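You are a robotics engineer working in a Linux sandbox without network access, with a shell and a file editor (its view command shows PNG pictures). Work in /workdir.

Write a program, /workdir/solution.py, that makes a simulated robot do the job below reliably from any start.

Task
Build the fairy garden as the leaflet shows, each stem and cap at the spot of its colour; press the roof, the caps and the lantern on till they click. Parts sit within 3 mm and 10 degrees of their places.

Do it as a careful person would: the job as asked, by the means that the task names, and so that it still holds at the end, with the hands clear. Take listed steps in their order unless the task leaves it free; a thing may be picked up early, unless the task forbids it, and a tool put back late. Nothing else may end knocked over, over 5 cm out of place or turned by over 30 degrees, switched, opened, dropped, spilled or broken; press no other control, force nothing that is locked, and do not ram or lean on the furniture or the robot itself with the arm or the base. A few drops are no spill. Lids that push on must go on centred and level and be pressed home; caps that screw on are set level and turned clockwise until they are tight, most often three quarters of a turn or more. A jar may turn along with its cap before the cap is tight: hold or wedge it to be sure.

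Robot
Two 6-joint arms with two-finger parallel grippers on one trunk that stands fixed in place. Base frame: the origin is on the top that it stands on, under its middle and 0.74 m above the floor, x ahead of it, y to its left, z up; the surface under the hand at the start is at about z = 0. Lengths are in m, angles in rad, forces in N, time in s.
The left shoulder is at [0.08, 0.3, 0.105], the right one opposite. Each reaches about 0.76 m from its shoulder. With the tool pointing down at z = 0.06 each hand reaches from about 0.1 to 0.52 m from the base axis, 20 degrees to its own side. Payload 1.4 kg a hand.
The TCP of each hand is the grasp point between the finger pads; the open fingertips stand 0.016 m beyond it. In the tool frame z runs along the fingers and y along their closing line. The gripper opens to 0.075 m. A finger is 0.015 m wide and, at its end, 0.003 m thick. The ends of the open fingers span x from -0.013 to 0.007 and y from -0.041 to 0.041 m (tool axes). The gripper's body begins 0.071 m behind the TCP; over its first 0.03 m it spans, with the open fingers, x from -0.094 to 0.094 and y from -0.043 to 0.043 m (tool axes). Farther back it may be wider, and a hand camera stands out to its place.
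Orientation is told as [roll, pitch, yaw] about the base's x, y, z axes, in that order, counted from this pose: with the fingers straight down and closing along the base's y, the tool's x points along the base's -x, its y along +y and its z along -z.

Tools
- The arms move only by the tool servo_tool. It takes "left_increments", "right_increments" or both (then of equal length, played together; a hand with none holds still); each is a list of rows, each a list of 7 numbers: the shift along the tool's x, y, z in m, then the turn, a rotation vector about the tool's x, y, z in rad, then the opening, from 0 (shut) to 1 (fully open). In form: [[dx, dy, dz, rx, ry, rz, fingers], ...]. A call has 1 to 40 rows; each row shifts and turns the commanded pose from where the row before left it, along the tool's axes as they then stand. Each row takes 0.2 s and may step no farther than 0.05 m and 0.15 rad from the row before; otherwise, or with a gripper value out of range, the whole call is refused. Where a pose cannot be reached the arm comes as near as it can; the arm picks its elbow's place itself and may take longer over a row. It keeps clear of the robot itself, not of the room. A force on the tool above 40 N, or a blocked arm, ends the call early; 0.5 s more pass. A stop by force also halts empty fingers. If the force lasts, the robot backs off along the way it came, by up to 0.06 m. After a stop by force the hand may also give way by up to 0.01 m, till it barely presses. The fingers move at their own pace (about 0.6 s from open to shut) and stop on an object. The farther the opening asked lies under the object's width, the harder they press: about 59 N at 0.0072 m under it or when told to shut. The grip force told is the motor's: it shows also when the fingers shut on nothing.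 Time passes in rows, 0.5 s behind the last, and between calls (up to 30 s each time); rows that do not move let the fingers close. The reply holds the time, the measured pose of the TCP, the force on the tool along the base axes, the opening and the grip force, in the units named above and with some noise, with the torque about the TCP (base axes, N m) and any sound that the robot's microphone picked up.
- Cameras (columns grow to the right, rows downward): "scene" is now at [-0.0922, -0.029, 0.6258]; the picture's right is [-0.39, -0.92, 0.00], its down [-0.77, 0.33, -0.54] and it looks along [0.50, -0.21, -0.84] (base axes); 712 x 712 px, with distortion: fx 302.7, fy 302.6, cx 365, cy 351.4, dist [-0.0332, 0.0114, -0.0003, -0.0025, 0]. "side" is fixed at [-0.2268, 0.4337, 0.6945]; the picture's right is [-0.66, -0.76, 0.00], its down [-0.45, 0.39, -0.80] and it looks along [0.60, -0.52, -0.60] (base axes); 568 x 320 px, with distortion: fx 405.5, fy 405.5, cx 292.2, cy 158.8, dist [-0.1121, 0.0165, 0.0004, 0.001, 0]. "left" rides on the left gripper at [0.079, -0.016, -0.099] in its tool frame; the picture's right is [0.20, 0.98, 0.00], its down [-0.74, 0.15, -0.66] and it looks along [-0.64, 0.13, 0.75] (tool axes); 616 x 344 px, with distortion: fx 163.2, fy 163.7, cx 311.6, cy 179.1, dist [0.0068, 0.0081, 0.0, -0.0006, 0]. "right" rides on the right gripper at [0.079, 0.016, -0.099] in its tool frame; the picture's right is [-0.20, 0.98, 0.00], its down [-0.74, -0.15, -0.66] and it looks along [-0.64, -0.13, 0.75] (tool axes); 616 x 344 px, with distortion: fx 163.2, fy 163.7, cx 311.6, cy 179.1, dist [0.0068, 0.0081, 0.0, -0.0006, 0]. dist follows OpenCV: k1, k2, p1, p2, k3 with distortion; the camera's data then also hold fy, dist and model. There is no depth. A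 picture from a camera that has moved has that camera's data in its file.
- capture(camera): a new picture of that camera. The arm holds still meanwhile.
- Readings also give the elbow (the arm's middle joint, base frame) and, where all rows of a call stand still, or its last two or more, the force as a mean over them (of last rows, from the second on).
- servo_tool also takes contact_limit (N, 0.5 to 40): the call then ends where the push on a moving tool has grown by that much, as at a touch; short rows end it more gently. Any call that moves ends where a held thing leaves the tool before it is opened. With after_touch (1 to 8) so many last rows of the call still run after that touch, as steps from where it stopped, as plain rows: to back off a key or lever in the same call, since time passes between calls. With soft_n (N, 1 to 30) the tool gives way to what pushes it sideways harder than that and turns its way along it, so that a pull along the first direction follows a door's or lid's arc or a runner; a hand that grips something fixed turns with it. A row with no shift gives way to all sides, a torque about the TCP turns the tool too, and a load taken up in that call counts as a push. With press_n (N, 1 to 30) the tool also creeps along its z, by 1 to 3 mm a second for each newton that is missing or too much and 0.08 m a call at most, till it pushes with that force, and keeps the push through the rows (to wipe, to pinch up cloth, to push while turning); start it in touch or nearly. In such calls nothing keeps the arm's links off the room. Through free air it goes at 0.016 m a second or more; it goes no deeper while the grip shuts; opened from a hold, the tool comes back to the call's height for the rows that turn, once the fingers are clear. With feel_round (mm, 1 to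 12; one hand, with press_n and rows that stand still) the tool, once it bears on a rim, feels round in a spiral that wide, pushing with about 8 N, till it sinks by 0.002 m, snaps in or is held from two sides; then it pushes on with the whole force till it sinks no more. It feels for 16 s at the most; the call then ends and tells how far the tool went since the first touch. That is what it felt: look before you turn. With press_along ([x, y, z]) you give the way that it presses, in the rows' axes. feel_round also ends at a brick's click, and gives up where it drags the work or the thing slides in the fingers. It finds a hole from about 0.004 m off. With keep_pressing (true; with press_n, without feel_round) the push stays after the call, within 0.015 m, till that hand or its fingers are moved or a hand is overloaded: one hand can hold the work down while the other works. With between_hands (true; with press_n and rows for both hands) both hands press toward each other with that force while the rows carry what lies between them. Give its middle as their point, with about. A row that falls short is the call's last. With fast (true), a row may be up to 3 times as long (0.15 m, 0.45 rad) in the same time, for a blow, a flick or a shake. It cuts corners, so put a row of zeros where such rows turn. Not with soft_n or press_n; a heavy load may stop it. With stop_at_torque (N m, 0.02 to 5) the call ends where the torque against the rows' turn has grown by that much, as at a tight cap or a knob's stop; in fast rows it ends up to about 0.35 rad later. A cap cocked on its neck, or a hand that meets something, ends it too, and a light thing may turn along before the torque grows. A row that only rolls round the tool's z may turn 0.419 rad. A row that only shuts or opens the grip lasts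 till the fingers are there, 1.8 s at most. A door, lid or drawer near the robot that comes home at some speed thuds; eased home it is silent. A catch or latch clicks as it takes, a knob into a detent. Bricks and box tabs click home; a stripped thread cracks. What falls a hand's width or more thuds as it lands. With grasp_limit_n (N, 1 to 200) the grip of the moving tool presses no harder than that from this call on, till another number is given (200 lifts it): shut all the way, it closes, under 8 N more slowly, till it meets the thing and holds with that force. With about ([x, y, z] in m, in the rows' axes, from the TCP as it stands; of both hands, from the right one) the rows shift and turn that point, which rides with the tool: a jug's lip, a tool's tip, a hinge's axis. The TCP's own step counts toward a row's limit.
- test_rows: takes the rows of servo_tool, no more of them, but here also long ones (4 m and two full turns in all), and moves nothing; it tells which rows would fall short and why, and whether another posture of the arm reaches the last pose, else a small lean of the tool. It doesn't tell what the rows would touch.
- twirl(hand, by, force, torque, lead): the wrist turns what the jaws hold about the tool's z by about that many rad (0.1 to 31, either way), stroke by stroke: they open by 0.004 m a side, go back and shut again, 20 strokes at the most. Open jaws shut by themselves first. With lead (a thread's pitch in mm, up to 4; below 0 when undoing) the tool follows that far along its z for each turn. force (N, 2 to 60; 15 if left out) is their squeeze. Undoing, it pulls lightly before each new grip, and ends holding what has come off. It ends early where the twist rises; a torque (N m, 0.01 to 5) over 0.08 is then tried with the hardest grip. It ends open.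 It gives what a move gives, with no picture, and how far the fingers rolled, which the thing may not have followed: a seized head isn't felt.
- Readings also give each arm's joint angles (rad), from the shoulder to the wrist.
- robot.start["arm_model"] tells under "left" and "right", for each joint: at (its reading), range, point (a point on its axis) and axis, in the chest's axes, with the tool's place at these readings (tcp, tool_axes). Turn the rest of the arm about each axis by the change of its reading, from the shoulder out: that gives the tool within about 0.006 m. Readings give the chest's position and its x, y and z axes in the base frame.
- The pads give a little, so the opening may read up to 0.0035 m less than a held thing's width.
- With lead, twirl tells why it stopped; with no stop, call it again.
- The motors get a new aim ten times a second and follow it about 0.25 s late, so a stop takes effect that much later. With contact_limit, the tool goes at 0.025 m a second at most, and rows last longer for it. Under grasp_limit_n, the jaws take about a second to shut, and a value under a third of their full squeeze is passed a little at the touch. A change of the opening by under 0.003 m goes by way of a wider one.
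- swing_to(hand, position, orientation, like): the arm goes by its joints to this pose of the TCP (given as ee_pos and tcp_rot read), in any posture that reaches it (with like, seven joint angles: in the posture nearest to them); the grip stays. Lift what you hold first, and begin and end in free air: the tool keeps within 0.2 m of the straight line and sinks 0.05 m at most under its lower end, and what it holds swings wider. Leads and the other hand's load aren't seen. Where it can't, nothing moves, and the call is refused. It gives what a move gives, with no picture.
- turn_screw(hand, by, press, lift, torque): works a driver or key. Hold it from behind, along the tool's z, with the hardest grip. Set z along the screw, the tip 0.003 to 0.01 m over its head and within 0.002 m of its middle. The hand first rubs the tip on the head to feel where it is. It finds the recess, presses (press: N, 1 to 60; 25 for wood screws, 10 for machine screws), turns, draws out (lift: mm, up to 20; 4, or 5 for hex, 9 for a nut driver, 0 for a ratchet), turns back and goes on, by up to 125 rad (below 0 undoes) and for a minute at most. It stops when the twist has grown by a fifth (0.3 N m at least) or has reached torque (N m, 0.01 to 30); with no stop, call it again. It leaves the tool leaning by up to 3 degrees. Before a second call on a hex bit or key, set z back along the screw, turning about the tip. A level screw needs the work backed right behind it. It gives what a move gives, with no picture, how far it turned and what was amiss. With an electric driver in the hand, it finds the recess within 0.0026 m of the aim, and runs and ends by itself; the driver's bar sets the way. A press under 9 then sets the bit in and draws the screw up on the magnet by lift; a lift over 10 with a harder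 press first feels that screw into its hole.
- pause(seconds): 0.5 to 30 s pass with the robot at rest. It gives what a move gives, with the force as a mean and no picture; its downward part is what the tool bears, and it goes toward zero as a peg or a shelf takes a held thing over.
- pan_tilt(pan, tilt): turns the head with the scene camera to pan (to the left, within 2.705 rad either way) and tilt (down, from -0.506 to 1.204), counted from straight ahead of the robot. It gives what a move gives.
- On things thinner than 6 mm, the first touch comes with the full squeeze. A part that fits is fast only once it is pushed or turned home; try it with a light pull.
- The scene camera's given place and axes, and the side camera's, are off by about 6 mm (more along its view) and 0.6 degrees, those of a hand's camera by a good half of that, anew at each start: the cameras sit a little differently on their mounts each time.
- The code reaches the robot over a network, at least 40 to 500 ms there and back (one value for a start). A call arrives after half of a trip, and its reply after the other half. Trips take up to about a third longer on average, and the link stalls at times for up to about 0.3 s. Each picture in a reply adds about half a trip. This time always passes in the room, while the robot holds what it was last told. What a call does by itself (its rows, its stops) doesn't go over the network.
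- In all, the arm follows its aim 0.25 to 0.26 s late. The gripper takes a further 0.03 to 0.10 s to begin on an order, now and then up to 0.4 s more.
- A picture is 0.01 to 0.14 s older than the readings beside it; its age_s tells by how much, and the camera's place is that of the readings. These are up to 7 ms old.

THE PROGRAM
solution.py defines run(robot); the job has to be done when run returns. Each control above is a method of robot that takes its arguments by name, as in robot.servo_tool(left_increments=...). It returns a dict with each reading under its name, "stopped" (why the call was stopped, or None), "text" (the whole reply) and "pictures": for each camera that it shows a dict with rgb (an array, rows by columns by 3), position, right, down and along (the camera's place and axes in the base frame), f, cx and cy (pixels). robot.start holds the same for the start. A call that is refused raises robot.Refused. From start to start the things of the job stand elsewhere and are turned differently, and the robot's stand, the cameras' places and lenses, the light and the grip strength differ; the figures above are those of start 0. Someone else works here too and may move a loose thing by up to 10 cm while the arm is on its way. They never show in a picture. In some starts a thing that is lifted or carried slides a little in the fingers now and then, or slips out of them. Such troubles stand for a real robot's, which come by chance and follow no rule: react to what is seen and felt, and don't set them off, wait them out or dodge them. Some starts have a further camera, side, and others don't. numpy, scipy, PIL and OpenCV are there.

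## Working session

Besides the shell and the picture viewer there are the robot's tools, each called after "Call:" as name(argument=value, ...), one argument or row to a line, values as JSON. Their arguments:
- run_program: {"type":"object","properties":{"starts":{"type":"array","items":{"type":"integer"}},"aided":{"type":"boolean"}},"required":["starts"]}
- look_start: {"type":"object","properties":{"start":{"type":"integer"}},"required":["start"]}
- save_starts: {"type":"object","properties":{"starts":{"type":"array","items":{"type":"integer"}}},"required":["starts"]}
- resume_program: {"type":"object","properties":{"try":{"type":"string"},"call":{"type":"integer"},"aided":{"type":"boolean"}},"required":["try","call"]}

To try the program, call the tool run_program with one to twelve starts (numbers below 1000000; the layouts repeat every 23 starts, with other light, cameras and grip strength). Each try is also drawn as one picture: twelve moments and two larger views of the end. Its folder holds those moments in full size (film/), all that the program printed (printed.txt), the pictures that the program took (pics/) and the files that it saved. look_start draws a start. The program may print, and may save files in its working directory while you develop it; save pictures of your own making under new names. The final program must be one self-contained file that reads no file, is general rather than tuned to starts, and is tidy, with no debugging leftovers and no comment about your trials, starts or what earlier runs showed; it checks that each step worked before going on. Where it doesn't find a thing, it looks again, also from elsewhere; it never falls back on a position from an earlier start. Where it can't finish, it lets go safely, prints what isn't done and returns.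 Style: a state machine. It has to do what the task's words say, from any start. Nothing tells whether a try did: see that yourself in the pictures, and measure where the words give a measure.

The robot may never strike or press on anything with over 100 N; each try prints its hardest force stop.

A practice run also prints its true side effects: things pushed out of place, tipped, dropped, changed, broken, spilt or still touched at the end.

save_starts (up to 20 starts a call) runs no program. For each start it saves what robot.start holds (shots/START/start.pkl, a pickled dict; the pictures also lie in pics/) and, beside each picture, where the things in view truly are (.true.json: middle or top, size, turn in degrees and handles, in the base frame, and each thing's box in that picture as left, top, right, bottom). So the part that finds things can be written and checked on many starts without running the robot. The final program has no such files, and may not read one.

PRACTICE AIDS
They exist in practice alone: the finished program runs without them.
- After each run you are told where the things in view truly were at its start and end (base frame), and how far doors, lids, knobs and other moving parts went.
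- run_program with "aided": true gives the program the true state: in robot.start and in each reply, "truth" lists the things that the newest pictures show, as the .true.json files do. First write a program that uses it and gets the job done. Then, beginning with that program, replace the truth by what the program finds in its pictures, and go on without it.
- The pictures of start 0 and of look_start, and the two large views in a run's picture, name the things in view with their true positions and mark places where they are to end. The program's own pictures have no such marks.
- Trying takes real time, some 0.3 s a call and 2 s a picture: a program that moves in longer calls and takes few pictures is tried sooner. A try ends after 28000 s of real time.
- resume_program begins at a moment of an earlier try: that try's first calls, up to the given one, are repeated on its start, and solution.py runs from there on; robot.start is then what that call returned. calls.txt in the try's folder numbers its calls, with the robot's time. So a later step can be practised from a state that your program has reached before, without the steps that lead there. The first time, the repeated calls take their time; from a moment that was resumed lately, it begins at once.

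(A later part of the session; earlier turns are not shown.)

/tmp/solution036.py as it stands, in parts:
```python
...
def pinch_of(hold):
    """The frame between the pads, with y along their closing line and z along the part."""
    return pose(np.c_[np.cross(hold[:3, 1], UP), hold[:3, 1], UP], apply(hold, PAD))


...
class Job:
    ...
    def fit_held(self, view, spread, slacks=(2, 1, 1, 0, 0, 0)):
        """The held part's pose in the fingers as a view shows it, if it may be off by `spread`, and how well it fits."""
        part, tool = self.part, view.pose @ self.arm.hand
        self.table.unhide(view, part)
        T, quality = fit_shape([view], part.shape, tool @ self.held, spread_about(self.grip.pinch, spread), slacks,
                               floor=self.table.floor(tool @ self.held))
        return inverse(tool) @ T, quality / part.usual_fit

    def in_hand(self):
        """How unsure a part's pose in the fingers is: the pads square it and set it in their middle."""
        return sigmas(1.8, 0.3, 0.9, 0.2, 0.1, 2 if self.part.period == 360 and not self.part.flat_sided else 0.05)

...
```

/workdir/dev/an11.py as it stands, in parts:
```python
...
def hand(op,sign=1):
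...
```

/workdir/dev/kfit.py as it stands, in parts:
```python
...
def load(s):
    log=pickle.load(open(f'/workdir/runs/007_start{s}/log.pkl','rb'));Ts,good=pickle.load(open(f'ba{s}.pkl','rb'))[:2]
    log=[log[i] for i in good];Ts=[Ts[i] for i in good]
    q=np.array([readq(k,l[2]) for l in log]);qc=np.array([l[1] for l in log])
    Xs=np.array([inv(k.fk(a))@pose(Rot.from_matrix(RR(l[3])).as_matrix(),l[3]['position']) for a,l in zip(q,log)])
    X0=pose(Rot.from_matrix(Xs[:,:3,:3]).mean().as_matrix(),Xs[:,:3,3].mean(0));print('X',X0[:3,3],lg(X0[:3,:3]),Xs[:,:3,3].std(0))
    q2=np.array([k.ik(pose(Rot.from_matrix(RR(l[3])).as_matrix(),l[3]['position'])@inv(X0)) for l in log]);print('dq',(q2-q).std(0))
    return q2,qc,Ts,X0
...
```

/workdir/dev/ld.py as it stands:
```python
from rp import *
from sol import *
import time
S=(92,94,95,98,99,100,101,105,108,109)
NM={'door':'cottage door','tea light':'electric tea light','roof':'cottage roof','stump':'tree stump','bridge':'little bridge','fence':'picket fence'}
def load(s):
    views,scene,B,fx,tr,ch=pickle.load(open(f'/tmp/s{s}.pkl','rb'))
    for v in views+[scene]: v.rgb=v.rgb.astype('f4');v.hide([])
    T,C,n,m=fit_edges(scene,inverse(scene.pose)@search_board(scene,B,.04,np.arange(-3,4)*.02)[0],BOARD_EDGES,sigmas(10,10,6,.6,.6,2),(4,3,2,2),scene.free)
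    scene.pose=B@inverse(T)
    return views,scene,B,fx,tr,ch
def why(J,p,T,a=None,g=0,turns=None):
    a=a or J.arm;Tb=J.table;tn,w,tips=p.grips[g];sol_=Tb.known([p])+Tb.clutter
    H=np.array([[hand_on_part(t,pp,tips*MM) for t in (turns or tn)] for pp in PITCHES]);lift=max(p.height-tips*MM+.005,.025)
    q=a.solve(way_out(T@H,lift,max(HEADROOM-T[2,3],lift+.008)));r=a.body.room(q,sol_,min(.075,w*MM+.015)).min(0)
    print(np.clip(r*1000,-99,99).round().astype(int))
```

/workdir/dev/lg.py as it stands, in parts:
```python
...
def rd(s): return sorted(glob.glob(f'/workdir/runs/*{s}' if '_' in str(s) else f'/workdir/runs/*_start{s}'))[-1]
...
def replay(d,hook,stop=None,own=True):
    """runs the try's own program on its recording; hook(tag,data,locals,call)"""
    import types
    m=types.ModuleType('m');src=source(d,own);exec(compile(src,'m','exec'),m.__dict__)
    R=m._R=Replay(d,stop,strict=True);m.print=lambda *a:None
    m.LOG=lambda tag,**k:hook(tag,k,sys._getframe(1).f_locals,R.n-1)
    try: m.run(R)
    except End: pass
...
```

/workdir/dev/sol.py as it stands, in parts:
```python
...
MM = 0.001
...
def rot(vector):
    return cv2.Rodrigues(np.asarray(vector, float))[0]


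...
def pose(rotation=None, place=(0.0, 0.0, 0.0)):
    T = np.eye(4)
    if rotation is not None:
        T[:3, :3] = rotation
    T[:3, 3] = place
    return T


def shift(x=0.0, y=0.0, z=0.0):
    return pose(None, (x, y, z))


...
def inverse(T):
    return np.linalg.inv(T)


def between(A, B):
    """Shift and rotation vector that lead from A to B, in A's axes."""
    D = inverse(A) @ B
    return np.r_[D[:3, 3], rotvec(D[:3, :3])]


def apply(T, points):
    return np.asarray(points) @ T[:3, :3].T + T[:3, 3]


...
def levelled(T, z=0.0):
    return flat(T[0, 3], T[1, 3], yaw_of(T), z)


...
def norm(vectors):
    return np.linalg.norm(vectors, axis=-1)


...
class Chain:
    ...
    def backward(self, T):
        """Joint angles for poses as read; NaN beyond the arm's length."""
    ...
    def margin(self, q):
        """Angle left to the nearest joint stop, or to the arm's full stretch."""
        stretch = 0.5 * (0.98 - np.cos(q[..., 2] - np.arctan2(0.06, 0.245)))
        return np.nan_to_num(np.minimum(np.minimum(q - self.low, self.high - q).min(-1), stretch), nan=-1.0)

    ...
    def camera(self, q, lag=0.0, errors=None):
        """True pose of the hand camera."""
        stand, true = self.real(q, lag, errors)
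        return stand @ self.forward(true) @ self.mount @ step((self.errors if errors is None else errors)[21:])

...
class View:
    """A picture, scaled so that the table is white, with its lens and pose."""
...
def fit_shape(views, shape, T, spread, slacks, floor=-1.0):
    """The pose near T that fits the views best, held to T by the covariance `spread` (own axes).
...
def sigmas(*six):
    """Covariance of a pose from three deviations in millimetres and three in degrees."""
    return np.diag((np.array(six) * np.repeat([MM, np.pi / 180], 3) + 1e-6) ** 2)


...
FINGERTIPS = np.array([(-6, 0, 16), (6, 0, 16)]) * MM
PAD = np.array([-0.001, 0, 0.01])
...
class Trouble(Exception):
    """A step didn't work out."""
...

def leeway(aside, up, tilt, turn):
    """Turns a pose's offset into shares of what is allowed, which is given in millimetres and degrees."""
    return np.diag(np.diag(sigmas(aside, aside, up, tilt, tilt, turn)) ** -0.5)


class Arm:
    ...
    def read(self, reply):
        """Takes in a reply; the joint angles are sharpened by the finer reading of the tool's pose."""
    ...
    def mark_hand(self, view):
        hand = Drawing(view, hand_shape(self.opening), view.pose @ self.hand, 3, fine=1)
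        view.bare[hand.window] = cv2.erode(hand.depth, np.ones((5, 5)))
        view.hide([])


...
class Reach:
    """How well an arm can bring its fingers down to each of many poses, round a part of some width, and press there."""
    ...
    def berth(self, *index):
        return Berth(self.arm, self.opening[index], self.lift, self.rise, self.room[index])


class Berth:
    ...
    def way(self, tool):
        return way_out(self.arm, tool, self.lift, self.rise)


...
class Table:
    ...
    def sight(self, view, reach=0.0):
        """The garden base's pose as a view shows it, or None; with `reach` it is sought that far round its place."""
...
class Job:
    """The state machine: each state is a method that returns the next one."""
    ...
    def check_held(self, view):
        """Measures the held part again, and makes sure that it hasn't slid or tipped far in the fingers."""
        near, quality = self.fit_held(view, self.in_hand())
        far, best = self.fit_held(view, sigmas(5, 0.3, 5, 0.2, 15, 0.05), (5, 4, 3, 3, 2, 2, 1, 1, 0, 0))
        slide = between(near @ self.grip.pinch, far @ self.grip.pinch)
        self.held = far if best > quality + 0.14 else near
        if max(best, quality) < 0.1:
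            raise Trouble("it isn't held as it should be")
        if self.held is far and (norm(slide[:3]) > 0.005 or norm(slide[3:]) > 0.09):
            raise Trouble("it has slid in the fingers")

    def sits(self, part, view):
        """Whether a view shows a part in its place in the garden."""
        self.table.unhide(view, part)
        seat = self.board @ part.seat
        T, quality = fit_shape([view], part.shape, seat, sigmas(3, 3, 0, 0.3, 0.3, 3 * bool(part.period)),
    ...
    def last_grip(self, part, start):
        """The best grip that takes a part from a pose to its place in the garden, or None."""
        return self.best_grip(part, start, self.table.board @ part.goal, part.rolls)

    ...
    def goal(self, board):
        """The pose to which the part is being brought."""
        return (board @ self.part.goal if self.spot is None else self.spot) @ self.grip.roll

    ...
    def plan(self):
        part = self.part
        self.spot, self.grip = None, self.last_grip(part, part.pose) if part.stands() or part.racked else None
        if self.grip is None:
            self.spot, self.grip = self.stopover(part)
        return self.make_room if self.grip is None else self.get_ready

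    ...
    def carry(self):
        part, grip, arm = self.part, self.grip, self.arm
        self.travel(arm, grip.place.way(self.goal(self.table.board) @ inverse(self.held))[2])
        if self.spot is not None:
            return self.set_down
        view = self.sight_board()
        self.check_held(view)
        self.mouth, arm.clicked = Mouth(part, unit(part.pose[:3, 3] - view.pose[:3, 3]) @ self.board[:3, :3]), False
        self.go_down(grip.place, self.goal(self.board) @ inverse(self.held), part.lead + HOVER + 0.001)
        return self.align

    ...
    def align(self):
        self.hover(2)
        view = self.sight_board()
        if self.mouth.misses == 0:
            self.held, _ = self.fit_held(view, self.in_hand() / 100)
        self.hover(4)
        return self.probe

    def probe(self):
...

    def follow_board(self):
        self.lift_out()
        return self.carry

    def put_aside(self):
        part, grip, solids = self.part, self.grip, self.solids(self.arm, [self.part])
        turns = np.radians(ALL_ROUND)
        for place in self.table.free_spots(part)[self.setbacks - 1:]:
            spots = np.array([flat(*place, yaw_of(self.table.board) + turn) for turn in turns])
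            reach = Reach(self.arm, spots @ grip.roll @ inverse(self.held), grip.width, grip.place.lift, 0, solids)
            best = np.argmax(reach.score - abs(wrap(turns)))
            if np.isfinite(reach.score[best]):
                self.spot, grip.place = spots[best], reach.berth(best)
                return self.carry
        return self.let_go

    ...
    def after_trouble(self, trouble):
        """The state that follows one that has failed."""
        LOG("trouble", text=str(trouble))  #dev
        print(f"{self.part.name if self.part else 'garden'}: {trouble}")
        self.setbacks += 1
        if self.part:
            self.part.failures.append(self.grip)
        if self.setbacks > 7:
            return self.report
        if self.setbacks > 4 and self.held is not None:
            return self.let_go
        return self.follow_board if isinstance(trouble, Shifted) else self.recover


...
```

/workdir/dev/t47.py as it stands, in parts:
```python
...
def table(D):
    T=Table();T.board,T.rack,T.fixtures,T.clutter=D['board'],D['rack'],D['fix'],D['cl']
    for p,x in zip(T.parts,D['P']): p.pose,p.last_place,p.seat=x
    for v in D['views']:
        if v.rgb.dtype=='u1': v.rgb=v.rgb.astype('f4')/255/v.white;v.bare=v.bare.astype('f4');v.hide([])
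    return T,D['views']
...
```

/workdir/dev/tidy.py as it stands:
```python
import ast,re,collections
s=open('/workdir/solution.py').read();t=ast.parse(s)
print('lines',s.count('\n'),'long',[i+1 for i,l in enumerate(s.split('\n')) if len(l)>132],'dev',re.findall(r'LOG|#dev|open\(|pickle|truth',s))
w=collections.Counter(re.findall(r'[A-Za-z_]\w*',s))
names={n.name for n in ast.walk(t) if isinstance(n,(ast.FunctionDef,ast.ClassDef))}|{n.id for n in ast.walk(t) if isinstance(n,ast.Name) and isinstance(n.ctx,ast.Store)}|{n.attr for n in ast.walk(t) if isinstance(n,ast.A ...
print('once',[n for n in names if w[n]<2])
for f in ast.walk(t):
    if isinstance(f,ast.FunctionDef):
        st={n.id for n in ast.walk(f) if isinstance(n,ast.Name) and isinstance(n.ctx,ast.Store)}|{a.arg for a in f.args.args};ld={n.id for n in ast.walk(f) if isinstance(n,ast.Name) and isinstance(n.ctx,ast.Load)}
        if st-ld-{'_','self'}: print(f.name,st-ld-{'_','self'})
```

```bash
cd /workdir/dev && cat ov.py | head -20; cat > t111.py <<'E'
from lg import *
from sol import *
import json
np.set_printoptions(precision=1,suppress=True,linewidth=200)
j=pickle.load(open('/tmp/job282.pkl','rb'));arm=j.arms[1];tb=j.table;part=j.part;part.pose=None
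d=rd('038_start282');arm.opening=.0425
def view(n):
    p=json.load(open(f'{d}/pics/{n}_left.json'));p['rgb']=cv2.imread(f'{d}/pics/{n}_left.png')[...,::-1]
    v=View(p,arm.lens.white);v.q=arm.chain.backward(v.told@inverse(arm.chain.mount));v.pose=arm.chain.camera(v.q);arm.mark_hand(v)
    B=tb.sight(v,.04)
    if B is not None:
        old=tb.board;tb.board=B;B=tb.sight(v);tb.board=old
    return v,B
print(part.goal[:3,3]*1e3)
N=[774,779,784,791,796,798,802,809,813,820,831,843,855,866,877,889,900,911,922,934,945,957,965,976,988,998,1005]
V={n:view(n) for n in N}
v,B=V[779];print(v.q*100,arm.chain.margin(v.q)*100,arm.chain.low*100,arm.chain.high*100);tool=v.pose@arm.hand
G=B@part.goal
print('tool in goal',(inverse(G)@tool)[:3,3]*1e3,(inverse(G)@tool)[:3,:3]*100, 'pad',apply(inverse(G)@tool,PAD)*1e3)
ims=[]
for tilt in (-30,-15,0,15,30):
  for dy in (-6,0):
    T0=G@shift(0,dy*MM,.007)@pose(rot([np.radians(tilt),0,0]))
    T,q=fit_shape([v],part.shape,T0,sigmas(3,5,0.1,10,2,2),(4,3,3,2,2,1,1,0,0,0,0))
    e=between(G,T);print(tilt,dy,'%.3f'%q,e[:3]*1e3,np.degrees(e[3:]));ims.append((q,T))
T=max(ims,key=lambda e:e[0])[1];C=inverse(v.pose)@T
for z in (3,5,7,9,11,13,15):
    T0=G@shift(0,(z-7)*.7*MM-.004,z*MM);T,q=fit_shape([v],part.shape,T0,sigmas(3,5,0.1,10,2,2),(4,3,3,2,2,1,1,0,0,0,0))
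    e=between(G,T);print('z',z,'%.3f'%q,e[:3]*1e3,np.degrees(e[3:]))
for n in N:
    v,B=V[n]
    if B is None: print(n,None);continue
    e=between(B@part.goal,v.pose@C);print(n,e[:3]*1e3,np.degrees(e[3:]),'tips',apply(inverse(B@part.goal)@v.pose@arm.hand,FINGERTIPS)[:,2].min()*1e3)
E
python3 t111.py
```

```text
from u import *
from sol import *
def overlay(v,shape,T,n=200,pad=8,line=True):
    d=Drawing(v,shape,T,pad)
    if d.cover is None: return np.zeros((n,n,3))
    im=v.rgb[d.window];k=n/max(im.shape[:2]);im=cv2.resize(im,None,fx=k,fy=k,interpolation=cv2.INTER_CUBIC)*200;c=np.uint8(cv2.resize(d.cover,None,fx=k,fy=k,interpolation=cv2.INTER_CUBIC)>.5)
    if line:
        e=(c-cv2.erode(c,np.ones((2,2))))|(cv2.dilate(c,np.ones((2,2)))-c);e[::2]=0;im[e>0]=(255,0,255)
    return im[::-1,::-1] if v.size[0]!=v.size[1] else im
[ 62. -74.  13.]
[ 134.3   83.    94.8  140.6  167.9 -182.9] 11.010203188693584 [-258.3 -153.6    3.5 -153.6    3.5 -205.9] [301.9 205.9 305.4 153.6 310.7 205.9]
tool in goal [-3.4 -2.5 36. ] [[  0.2 100.   -1.6]
 [ 99.8  -0.1   6.9]
 [  6.8  -1.6 -99.8]] pad [-3.6 -2.8 25.9]
-30 -6 0.607 [-2.5 -7.3  7.7] [-14.7  -0.4   0.7]
-30 0 0.178 [-2.5 -5.7 10.3] [-29.6  -0.    0. ]
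-15 -6 0.651 [-2.7 -7.4  7.4] [-14.6  -0.3   0.7]
-15 0 0.642 [-2.9 -6.7  8.8] [-14.9  -0.2   0.7]
0 -6 0.634 [-2.6 -7.7  7. ] [-14.4  -0.4   0.7]
0 0 0.654 [-2.5 -7.6  7. ] [-14.4  -0.5   0.9]
15 -6 0.605 [-2.4 -7.9  6.5] [-14.1  -0.4   0.7]
15 0 0.655 [-2.1 -8.9  4.6] [-13.8  -0.8   1. ]
30 -6 0.595 [-2.2 -8.4  5.6] [-13.8  -0.5   0.7]
30 0 0.636 [ -1.3 -11.2   0.5] [-12.7  -1.2   0.9]
z 3 0.650 [-1.8 -9.9  3. ] [-13.6  -1.    1. ]
z 5 0.655 [-2.2 -8.8  5. ] [-14.   -0.7   0.9]
z 7 0.637 [-2.5 -7.6  7. ] [-14.4  -0.4   0.7]
z 9 0.619 [-2.7 -6.5  9. ] [-14.8  -0.3   0.6]
z 11 0.582 [-2.8 -5.4 11. ] [-14.9  -0.3   0.2]
z 13 0.543 [-2.7 -4.2 13. ] [-15.   -0.3   0.1]
z 15 0.512 [-2.8 -3.1 15. ] [-15.3  -0.2  -0.1]
774 [ 1.8 -8.7  8.7] [-13.8  -2.    1.4] tips 23.660422995260575
779 [-2.1 -8.9  4.6] [-13.8  -0.8   1. ] tips 19.612460712837553
784 [-1.2 -8.5  5.5] [-13.8  -0.8   1. ] tips 20.492805053956715
791 [ 0.3 -9.7  4.7] [-14.3  -1.1   0.9] tips 19.677496268909064
796 [ 1.  -8.6  8.9] [-14.   -1.6   1. ] tips 23.93112479732251
798 [ 0.4 -8.5  4.6] [-13.9  -1.1   1.2] tips 19.5588785268824
802 [-2.6 -9.2  9.6] [-14.1  -1.1   0.8] tips 24.594374196966772
809 [  0.3 -10.2   4.6] [-14.4  -1.1   0.8] tips 19.54872074226249
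813 [ 0.8 -7.9 11.4] [-13.7  -1.9   1.1] tips 26.415094243667724
820 [ -1.  -10.    4.6] [-14.1  -1.5   1.3] tips 19.53207709960018
831 [-3.  -8.2  4.8] [-13.7  -0.9   1.5] tips 19.858247306324294
843 [-0.7 -8.8  4.7] [-13.8  -1.4   1. ] tips 19.672232034396057
855 [-0.9 -8.3  4.5] [-13.4  -1.    0.8] tips 19.55387162772005
866 [ 1.  -8.2  4.5] [-13.4  -1.2   1.4] tips 19.55251497895616
877 [  0.2 -10.2   4.7] [-14.   -1.1   0.9] tips 19.72170825389317
889 [ 1.1 -8.4  4.7] [-13.4  -0.6   1.1] tips 19.77146573761571
900 [  1.6 -10.1   4.6] [-13.8  -1.    0.9] tips 19.644389656475337
911 [ 1.4 -9.8  4.5] [-13.3  -1.8   0.7] tips 19.477532031205072
922 [-0.6 -8.6  4.6] [-13.2  -1.2   1.1] tips 19.664995632369678
934 [-0.6 -9.3  4.7] [-13.4  -1.4   0.9] tips 19.698498167977476
945 [ 1.2 -7.6  4.7] [-14.5  -1.7   1.2] tips 19.68024835133635
957 [ 2.2 -8.8  9.5] [-14.8  -2.2   0.4] tips 24.41595508016301
965 [  0.2 -12.    5.7] [-14.5  -1.2   1.2] tips 20.699745920002655
976 [  0.6 -11.6   8. ] [-13.8  -2.9   0.5] tips 22.98155697692869
988 [ 0.4 -6.6  8.5] [-13.8  -2.8   0.3] tips 23.408935595159804
998 [-1.3 -8.2  4.7] [-14.   -1.8   0.7] tips 19.653096041722645
1005 [ 0.1 -6.9  4.6] [-14.   -1.5   0.7] tips 19.614859495041323
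```

```bash
cd /workdir && cmp solution.py /tmp/solution036.py && echo final-in-place; nproc; ls runs/*/rec.pkl | cut -d/ -f2 | cut -d_ -f1 | uniq -c | tail -12; cd dev && sed -n '1,/^print(part.goal/p' t111.py > t112.py && cat >> t112.py <<'E'
import types
v,B=view(779);tool=v.pose@arm.hand;G=B@part.goal
j.arm=arm
for z,y in ((7,0),(9,0),(11,0),(10,-1)):
  held=inverse(tool)@G@shift(-.0025,y*MM,z*MM)
  j.grip=types.SimpleNamespace(pinch=pinch_of(inverse(held)))
  P=j.grip.pinch;P[:3,:3]=Rotation.from_matrix(P[:3,:3]).as_matrix()
  print('z',z,y)
  for n in (765,768,774,784,796,802,813,825,837):
    v,B=view(n);j.held=held;part.pose=v.pose@arm.hand@held
    near,q=j.fit_held(v,j.in_hand());far,b=j.fit_held(v,sigmas(5,0.3,5,0.2,15,0.05),(5,4,3,3,2,2,1,1,0,0))
    s=between(near@P,far@P);print(' ',n,'near %.2f far %.2f'%(q,b),s[:3]*1e3,np.degrees(s[3:]))
E
python3 t112.py
```

```text
final-in-place
2
     12 023
     12 024
      4 025
      2 026
      4 027
     12 029
      6 030
      4 031
      4 033
      4 034
      6 035
      1 039
[ 62. -74.  13.]
z 7 0
  765 near 0.58 far 0.74 [ 3.5  0.1 -1.6] [-0.   9.6  0. ]
  768 near 1.01 far 1.04 [ 1.5  0.2 -2.4] [-0.   0.7 -0. ]
  774 near 0.66 far 1.29 [ 1.6  0.  -0.7] [  0.  -13.9   0. ]
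  784 near 0.78 far 1.34 [ 3.   0.1 -0.2] [  0.  -14.4   0. ]
  796 near 0.66 far 1.28 [ 1.4 -0.  -0.4] [  0.  -13.7   0. ]
  802 near 0.72 far 1.23 [ 1.7  0.  -0.3] [  0.  -14.5   0. ]
  813 near 0.71 far 1.13 [ 0.8 -0.  -0.7] [  0.  -11.6  -0. ]
  825 near 0.74 far 1.25 [ 1.6 -0.  -0.1] [  0.  -14.9   0. ]
  837 near 0.70 far 1.25 [ 1.4  0.  -0.3] [ -0.  -14.3   0. ]
z 9 0
  765 near 0.52 far 0.44 [ 3.5  0.2 -2.2] [-0.   8.7 -0. ]
  768 near 0.99 far 1.04 [ 2.2  0.3 -3.6] [-0.   0.7 -0. ]
  774 near 0.62 far 1.29 [ 2.2  0.1 -2.3] [  0.  -13.9   0. ]
  784 near 0.64 far 1.34 [ 3.   0.1 -1.4] [ -0.  -14.5   0. ]
  796 near 0.64 far 1.28 [ 1.8  0.  -1.8] [ -0.  -13.8   0. ]
  802 near 0.70 far 1.23 [ 2.1  0.1 -1.7] [ -0.  -14.6   0. ]
  813 near 0.73 far 1.14 [ 1.4  0.  -2.3] [ -0.  -11.6   0. ]
  825 near 0.66 far 1.24 [ 2.2  0.1 -1.5] [  0. -15.   0.]
  837 near 0.70 far 1.24 [ 1.9  0.  -1.8] [ -0.  -14.4   0. ]
z 11 0
  765 near 0.83 far 0.54 [ 1.8  0.2 -3.6] [-0.   6.2 -0. ]
  768 near 0.94 far 1.05 [ 3.   0.3 -4.8] [-0.   0.6 -0. ]
  774 near 0.62 far 1.29 [ 2.6  0.1 -3.7] [ -0.  -14.1   0. ]
  784 near 0.37 far 1.33 [ 2.4  0.1 -2.9] [ -0.  -14.6   0. ]
  796 near 0.63 far 1.27 [ 2.3  0.1 -3.3] [ -0.  -13.9   0. ]
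  802 near 0.57 far 1.23 [ 2.9  0.1 -3.2] [ -0.  -14.7   0. ]
  813 near 0.64 far 1.14 [ 2.4  0.1 -3.9] [ -0.  -12.1   0. ]
  825 near 0.65 far 1.24 [ 3.2  0.1 -3.1] [ -0. -15.   0.]
  837 near 0.64 far 1.24 [ 2.7  0.1 -3.3] [ -0.  -14.5   0. ]
z 10 -1
  765 near 0.64 far 0.49 [ 1.8  0.2 -3.5] [-0.   6.6  0. ]
  768 near 0.98 far 1.04 [ 2.6  0.3 -4.2] [-0.   0.7 -0. ]
  774 near 0.64 far 1.28 [ 1.9  0.1 -3.2] [ -0.  -14.1   0. ]
  784 near 0.46 far 1.33 [ 1.5  0.1 -2.5] [  0.  -14.5   0. ]
  796 near 0.66 far 1.28 [ 1.5  0.  -2.8] [ -0.  -13.9   0. ]
  802 near 0.60 far 1.23 [ 2.2  0.1 -2.8] [ -0.  -14.7   0. ]
  813 near 0.72 far 1.15 [ 1.9  0.1 -3.3] [ -0.  -12.7   0. ]
  825 near 0.60 far 1.24 [ 2.5  0.1 -2.7] [ -0.  -15.1   0. ]
  837 near 0.69 far 1.24 [ 2.   0.  -2.9] [ -0.  -14.5   0. ]
```

```bash
cd /workdir/dev && cat > t113.py <<'E'
import os;os.environ['OMP_NUM_THREADS']=os.environ['OPENBLAS_NUM_THREADS']='1'
from lg import *
from sol import *
cv2.setNumThreads(1)
for d in sys.argv[1:]:
    S=dict(st=None,busy=False)
    def hook(tag,k,L,n):
        if S['busy']: return
        if tag=='state': S['st']=k['state']
        if tag=='sight' and S['st']=='align' and k['board'] is not None:
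            S['busy']=True;j,v=L['self'],L['view'];P=j.grip.pinch
            near,q=j.fit_held(v,j.in_hand());far,b=j.fit_held(v,sigmas(5,0.3,5,0.2,15,0.05),(5,4,3,3,2,2,1,1,0,0))
            s=between(near@P,far@P);print(d[-12:],n,j.part.name.replace(' ','_'),j.mouth.misses,'%.2f %.2f %.1f %.1f %.0f'%(q,b,norm(s[:3])*1e3,np.degrees(s[4]),j.grip.width*1e3),flush=True);S['busy']=False
    try: replay(d,hook)
    except Exception as e: print('#',d,repr(e))
E
ls -d /workdir/runs/0{39,35,34,33,31,30,29}_* | timeout 420 xargs -P2 -n1 python3 t113.py > /tmp/fa.txt 2>&1; wc -l /tmp/fa.txt; grep '#' /tmp/fa.txt | head; cut -d' ' -f1 /tmp/fa.txt | sort -u | wc -l; echo gains; awk '$6>$5+0.10' /tmp/fa.txt; echo low; awk '$6<0.25 && $5<0.25' /tmp/fa.txt; echo misses; awk '{print $4}' /tmp/fa.txt | sort -n | uniq -c
```

```text
366 /tmp/fa.txt
22
gains
low
misses
    259 0
     50 1
     18 2
      7 3
      5 4
      4 5
      4 6
      4 7
      3 8
      3 9
      3 10
      3 11
      2 12
      1 13
```

```bash
cd /workdir && python3 - <<'E'
import re
p='src/50_arm.py';s=open(p).read()
s=s.replace('''

def leeway(aside''','''

class Slid(Trouble):
    """The held part has slid or tipped in the fingers."""


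def leeway(aside''',1);open(p,'w').write(s)
p='src/70_job.py';s=open(p).read()
def rep(a,b):
    global s
    assert s.count(a)==1,a
    s=s.replace(a,b)
rep('''        """Measures the held part again, and makes sure that it hasn't slid or tipped far in the fingers."""
''','''        """The held part's pose in the fingers, measured again; makes sure that it hasn't slid or tipped far."""
''')
rep('''        self.held = far if best > quality + 0.14 else near
        if max(best, quality) < 0.1:
            raise Trouble("it isn't held as it should be")
        if self.held is far and (norm(slide[:3]) > 0.005 or norm(slide[3:]) > 0.09):
            raise Trouble("it has slid in the fingers")
''','''        if max(best, quality) < 0.1:
            raise Trouble("it isn't held as it should be")
        if best < quality + 0.14:
            return near
        if norm(slide[:3]) > 0.005 or norm(slide[3:]) > 0.09:
            self.held = far
            raise Slid("it has slid in the fingers")
        return far
''')
rep('''        self.check_held(view)
        self.mouth,''','''        self.held = self.check_held(view)
        self.mouth,''')
rep('''self.in_hand() / 100)
''','''self.in_hand() / 100)
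        else:
            self.check_held(view)
''')
rep('''    def put_aside(self):
''','''    def follow_part(self):
        """A thin part hardly stands on the table: where the arm can, it goes on to its slot as it now lies in the fingers."""
        grip, goal, solids = self.grip, self.goal(self.table.board), self.solids(self.arm, [self.part])
        reach = Reach(self.arm, goal[None] @ inverse(self.held), grip.width, grip.place.lift, goal[2, 3], solids)
        if not np.isfinite(reach.score[0]):
            return self.recover
        grip.place = reach.berth(0)
        return self.come_again

    def put_aside(self):
''')
rep('    def follow_board(self):','    def come_again(self):')
rep('''        return self.follow_board if isinstance''','''        if isinstance(trouble, Slid) and self.part.racked:
            return self.follow_part
        return self.come_again if isinstance''')
open(p,'w').write(s)
E
cat > dev/askew.py <<'E'
# dev tail: fences only, gripped by the ends and askew
_CAP=640;_n=[0]
_choose=Job.choose;_grasp=Job.grasp;_check=Job.check_held;_carry=Job.carry;_fp=Job.follow_part;_fg=find_grips
def find_grips(arm,part,*a,**k):
    g=_fg(arm,part,*a,**k)
    if part.name=='fence' and not part.failures:
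        for e in g: e.score+=25*(e.width>.02)
    return g
def choose(self):
    self.table.steps=self.table.steps[-1:];s=_choose(self)
    return None if s==self.inspect else s
def grasp(self):
    p,g=self.part,self.grip;self.blind=False
    if p.name=='fence' and g.width>.02 and self.spot is None and not p.failures:
        _n[0]+=1;a=(.24,-.24,.17)[(_n[0]+int(self.table.board[0,3]*100))%3];self.blind=True;print('askew',a)
        p.pose=p.pose@g.pinch@pose(rot([0,a,0]))@inverse(g.pinch)
        if not self.arm.chain.margin(g.pick.way(p.pose@g.onset)).min()>.04:
            p.pose=p.pose@g.pinch@pose(rot([0,-2*a,0]))@inverse(g.pinch)
    return _grasp(self)
def check_held(self,view):
    if getattr(self,'blind',False):
        self.blind=False;return self.fit_held(view,self.in_hand())[0]
    return _check(self,view)
def follow_part(self):
    s=self.recover if _n[0]==2 else _fp(self);print(s.__name__);return s
Job.choose=choose;Job.grasp=grasp;Job.check_held=check_held;Job.follow_part=follow_part
E
./build.sh && python3 dev/tidy.py; diff /tmp/solution036.py solution.py; ./build.sh rec.py askew.py; python3 -c "import solution"; cd dev; python3 - <<'E'
import pickle,sol
from sol import *
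j=pickle.load(open('/tmp/job282.pkl','rb'));j.arm=j.arms[1];p=j.part
print(j.plan().__name__, j.spot is None)
j.grip=j.last_grip(p,levelled(j.spot@j.grip.roll));j.spot=None
for a in (-.24,0,.24):
    j.held=inverse(j.grip.hold)@j.grip.pinch@pose(rot([0,a,0]))@inverse(j.grip.pinch)
    s=j.after_trouble(Slid('x'));j.setbacks=0;print(a,s.__name__,s().__name__)
E
```

```text
lines 2545 long [] dev []
once []
1183a1184,1187
> class Slid(Trouble):
>     """The held part has slid or tipped in the fingers."""
> 
> 
2035c2039
<         """Measures the held part again, and makes sure that it hasn't slid or tipped far in the fingers."""
---
>         """The held part's pose in the fingers, measured again; makes sure that it hasn't slid or tipped far."""
2039d2042
<         self.held = far if best > quality + 0.14 else near
2042,2043c2045,2050
<         if self.held is far and (norm(slide[:3]) > 0.005 or norm(slide[3:]) > 0.09):
<             raise Trouble("it has slid in the fingers")
---
>         if best < quality + 0.14:
>             return near
>         if norm(slide[:3]) > 0.005 or norm(slide[3:]) > 0.09:
>             self.held = far
>             raise Slid("it has slid in the fingers")
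>         return far
2324c2331
<         self.check_held(view)
---
>         self.held = self.check_held(view)
2351a2359,2360
>         else:
>             self.check_held(view)
2460c2469
<     def follow_board(self):
---
>     def come_again(self):
2463a2473,2481
>     def follow_part(self):
>         """A thin part hardly stands on the table: where the arm can, it goes on to its slot as it now lies in the fingers."""
>         grip, goal, solids = self.grip, self.goal(self.table.board), self.solids(self.arm, [self.part])
>         reach = Reach(self.arm, goal[None] @ inverse(self.held), grip.width, grip.place.lift, goal[2, 3], solids)
>         if not np.isfinite(reach.score[0]):
>             return self.recover
>         grip.place = reach.berth(0)
>         return self.come_again
> 
2515c2533,2535
<         return self.follow_board if isinstance(trouble, Shifted) else self.recover
---
>         if isinstance(trouble, Slid) and self.part.racked:
>             return self.follow_part
>         return self.come_again if isinstance(trouble, Shifted) else self.recover
get_ready False
fence: x
-0.24 follow_part recover
fence: x
0 follow_part come_again
fence: x
0.24 follow_part recover
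```

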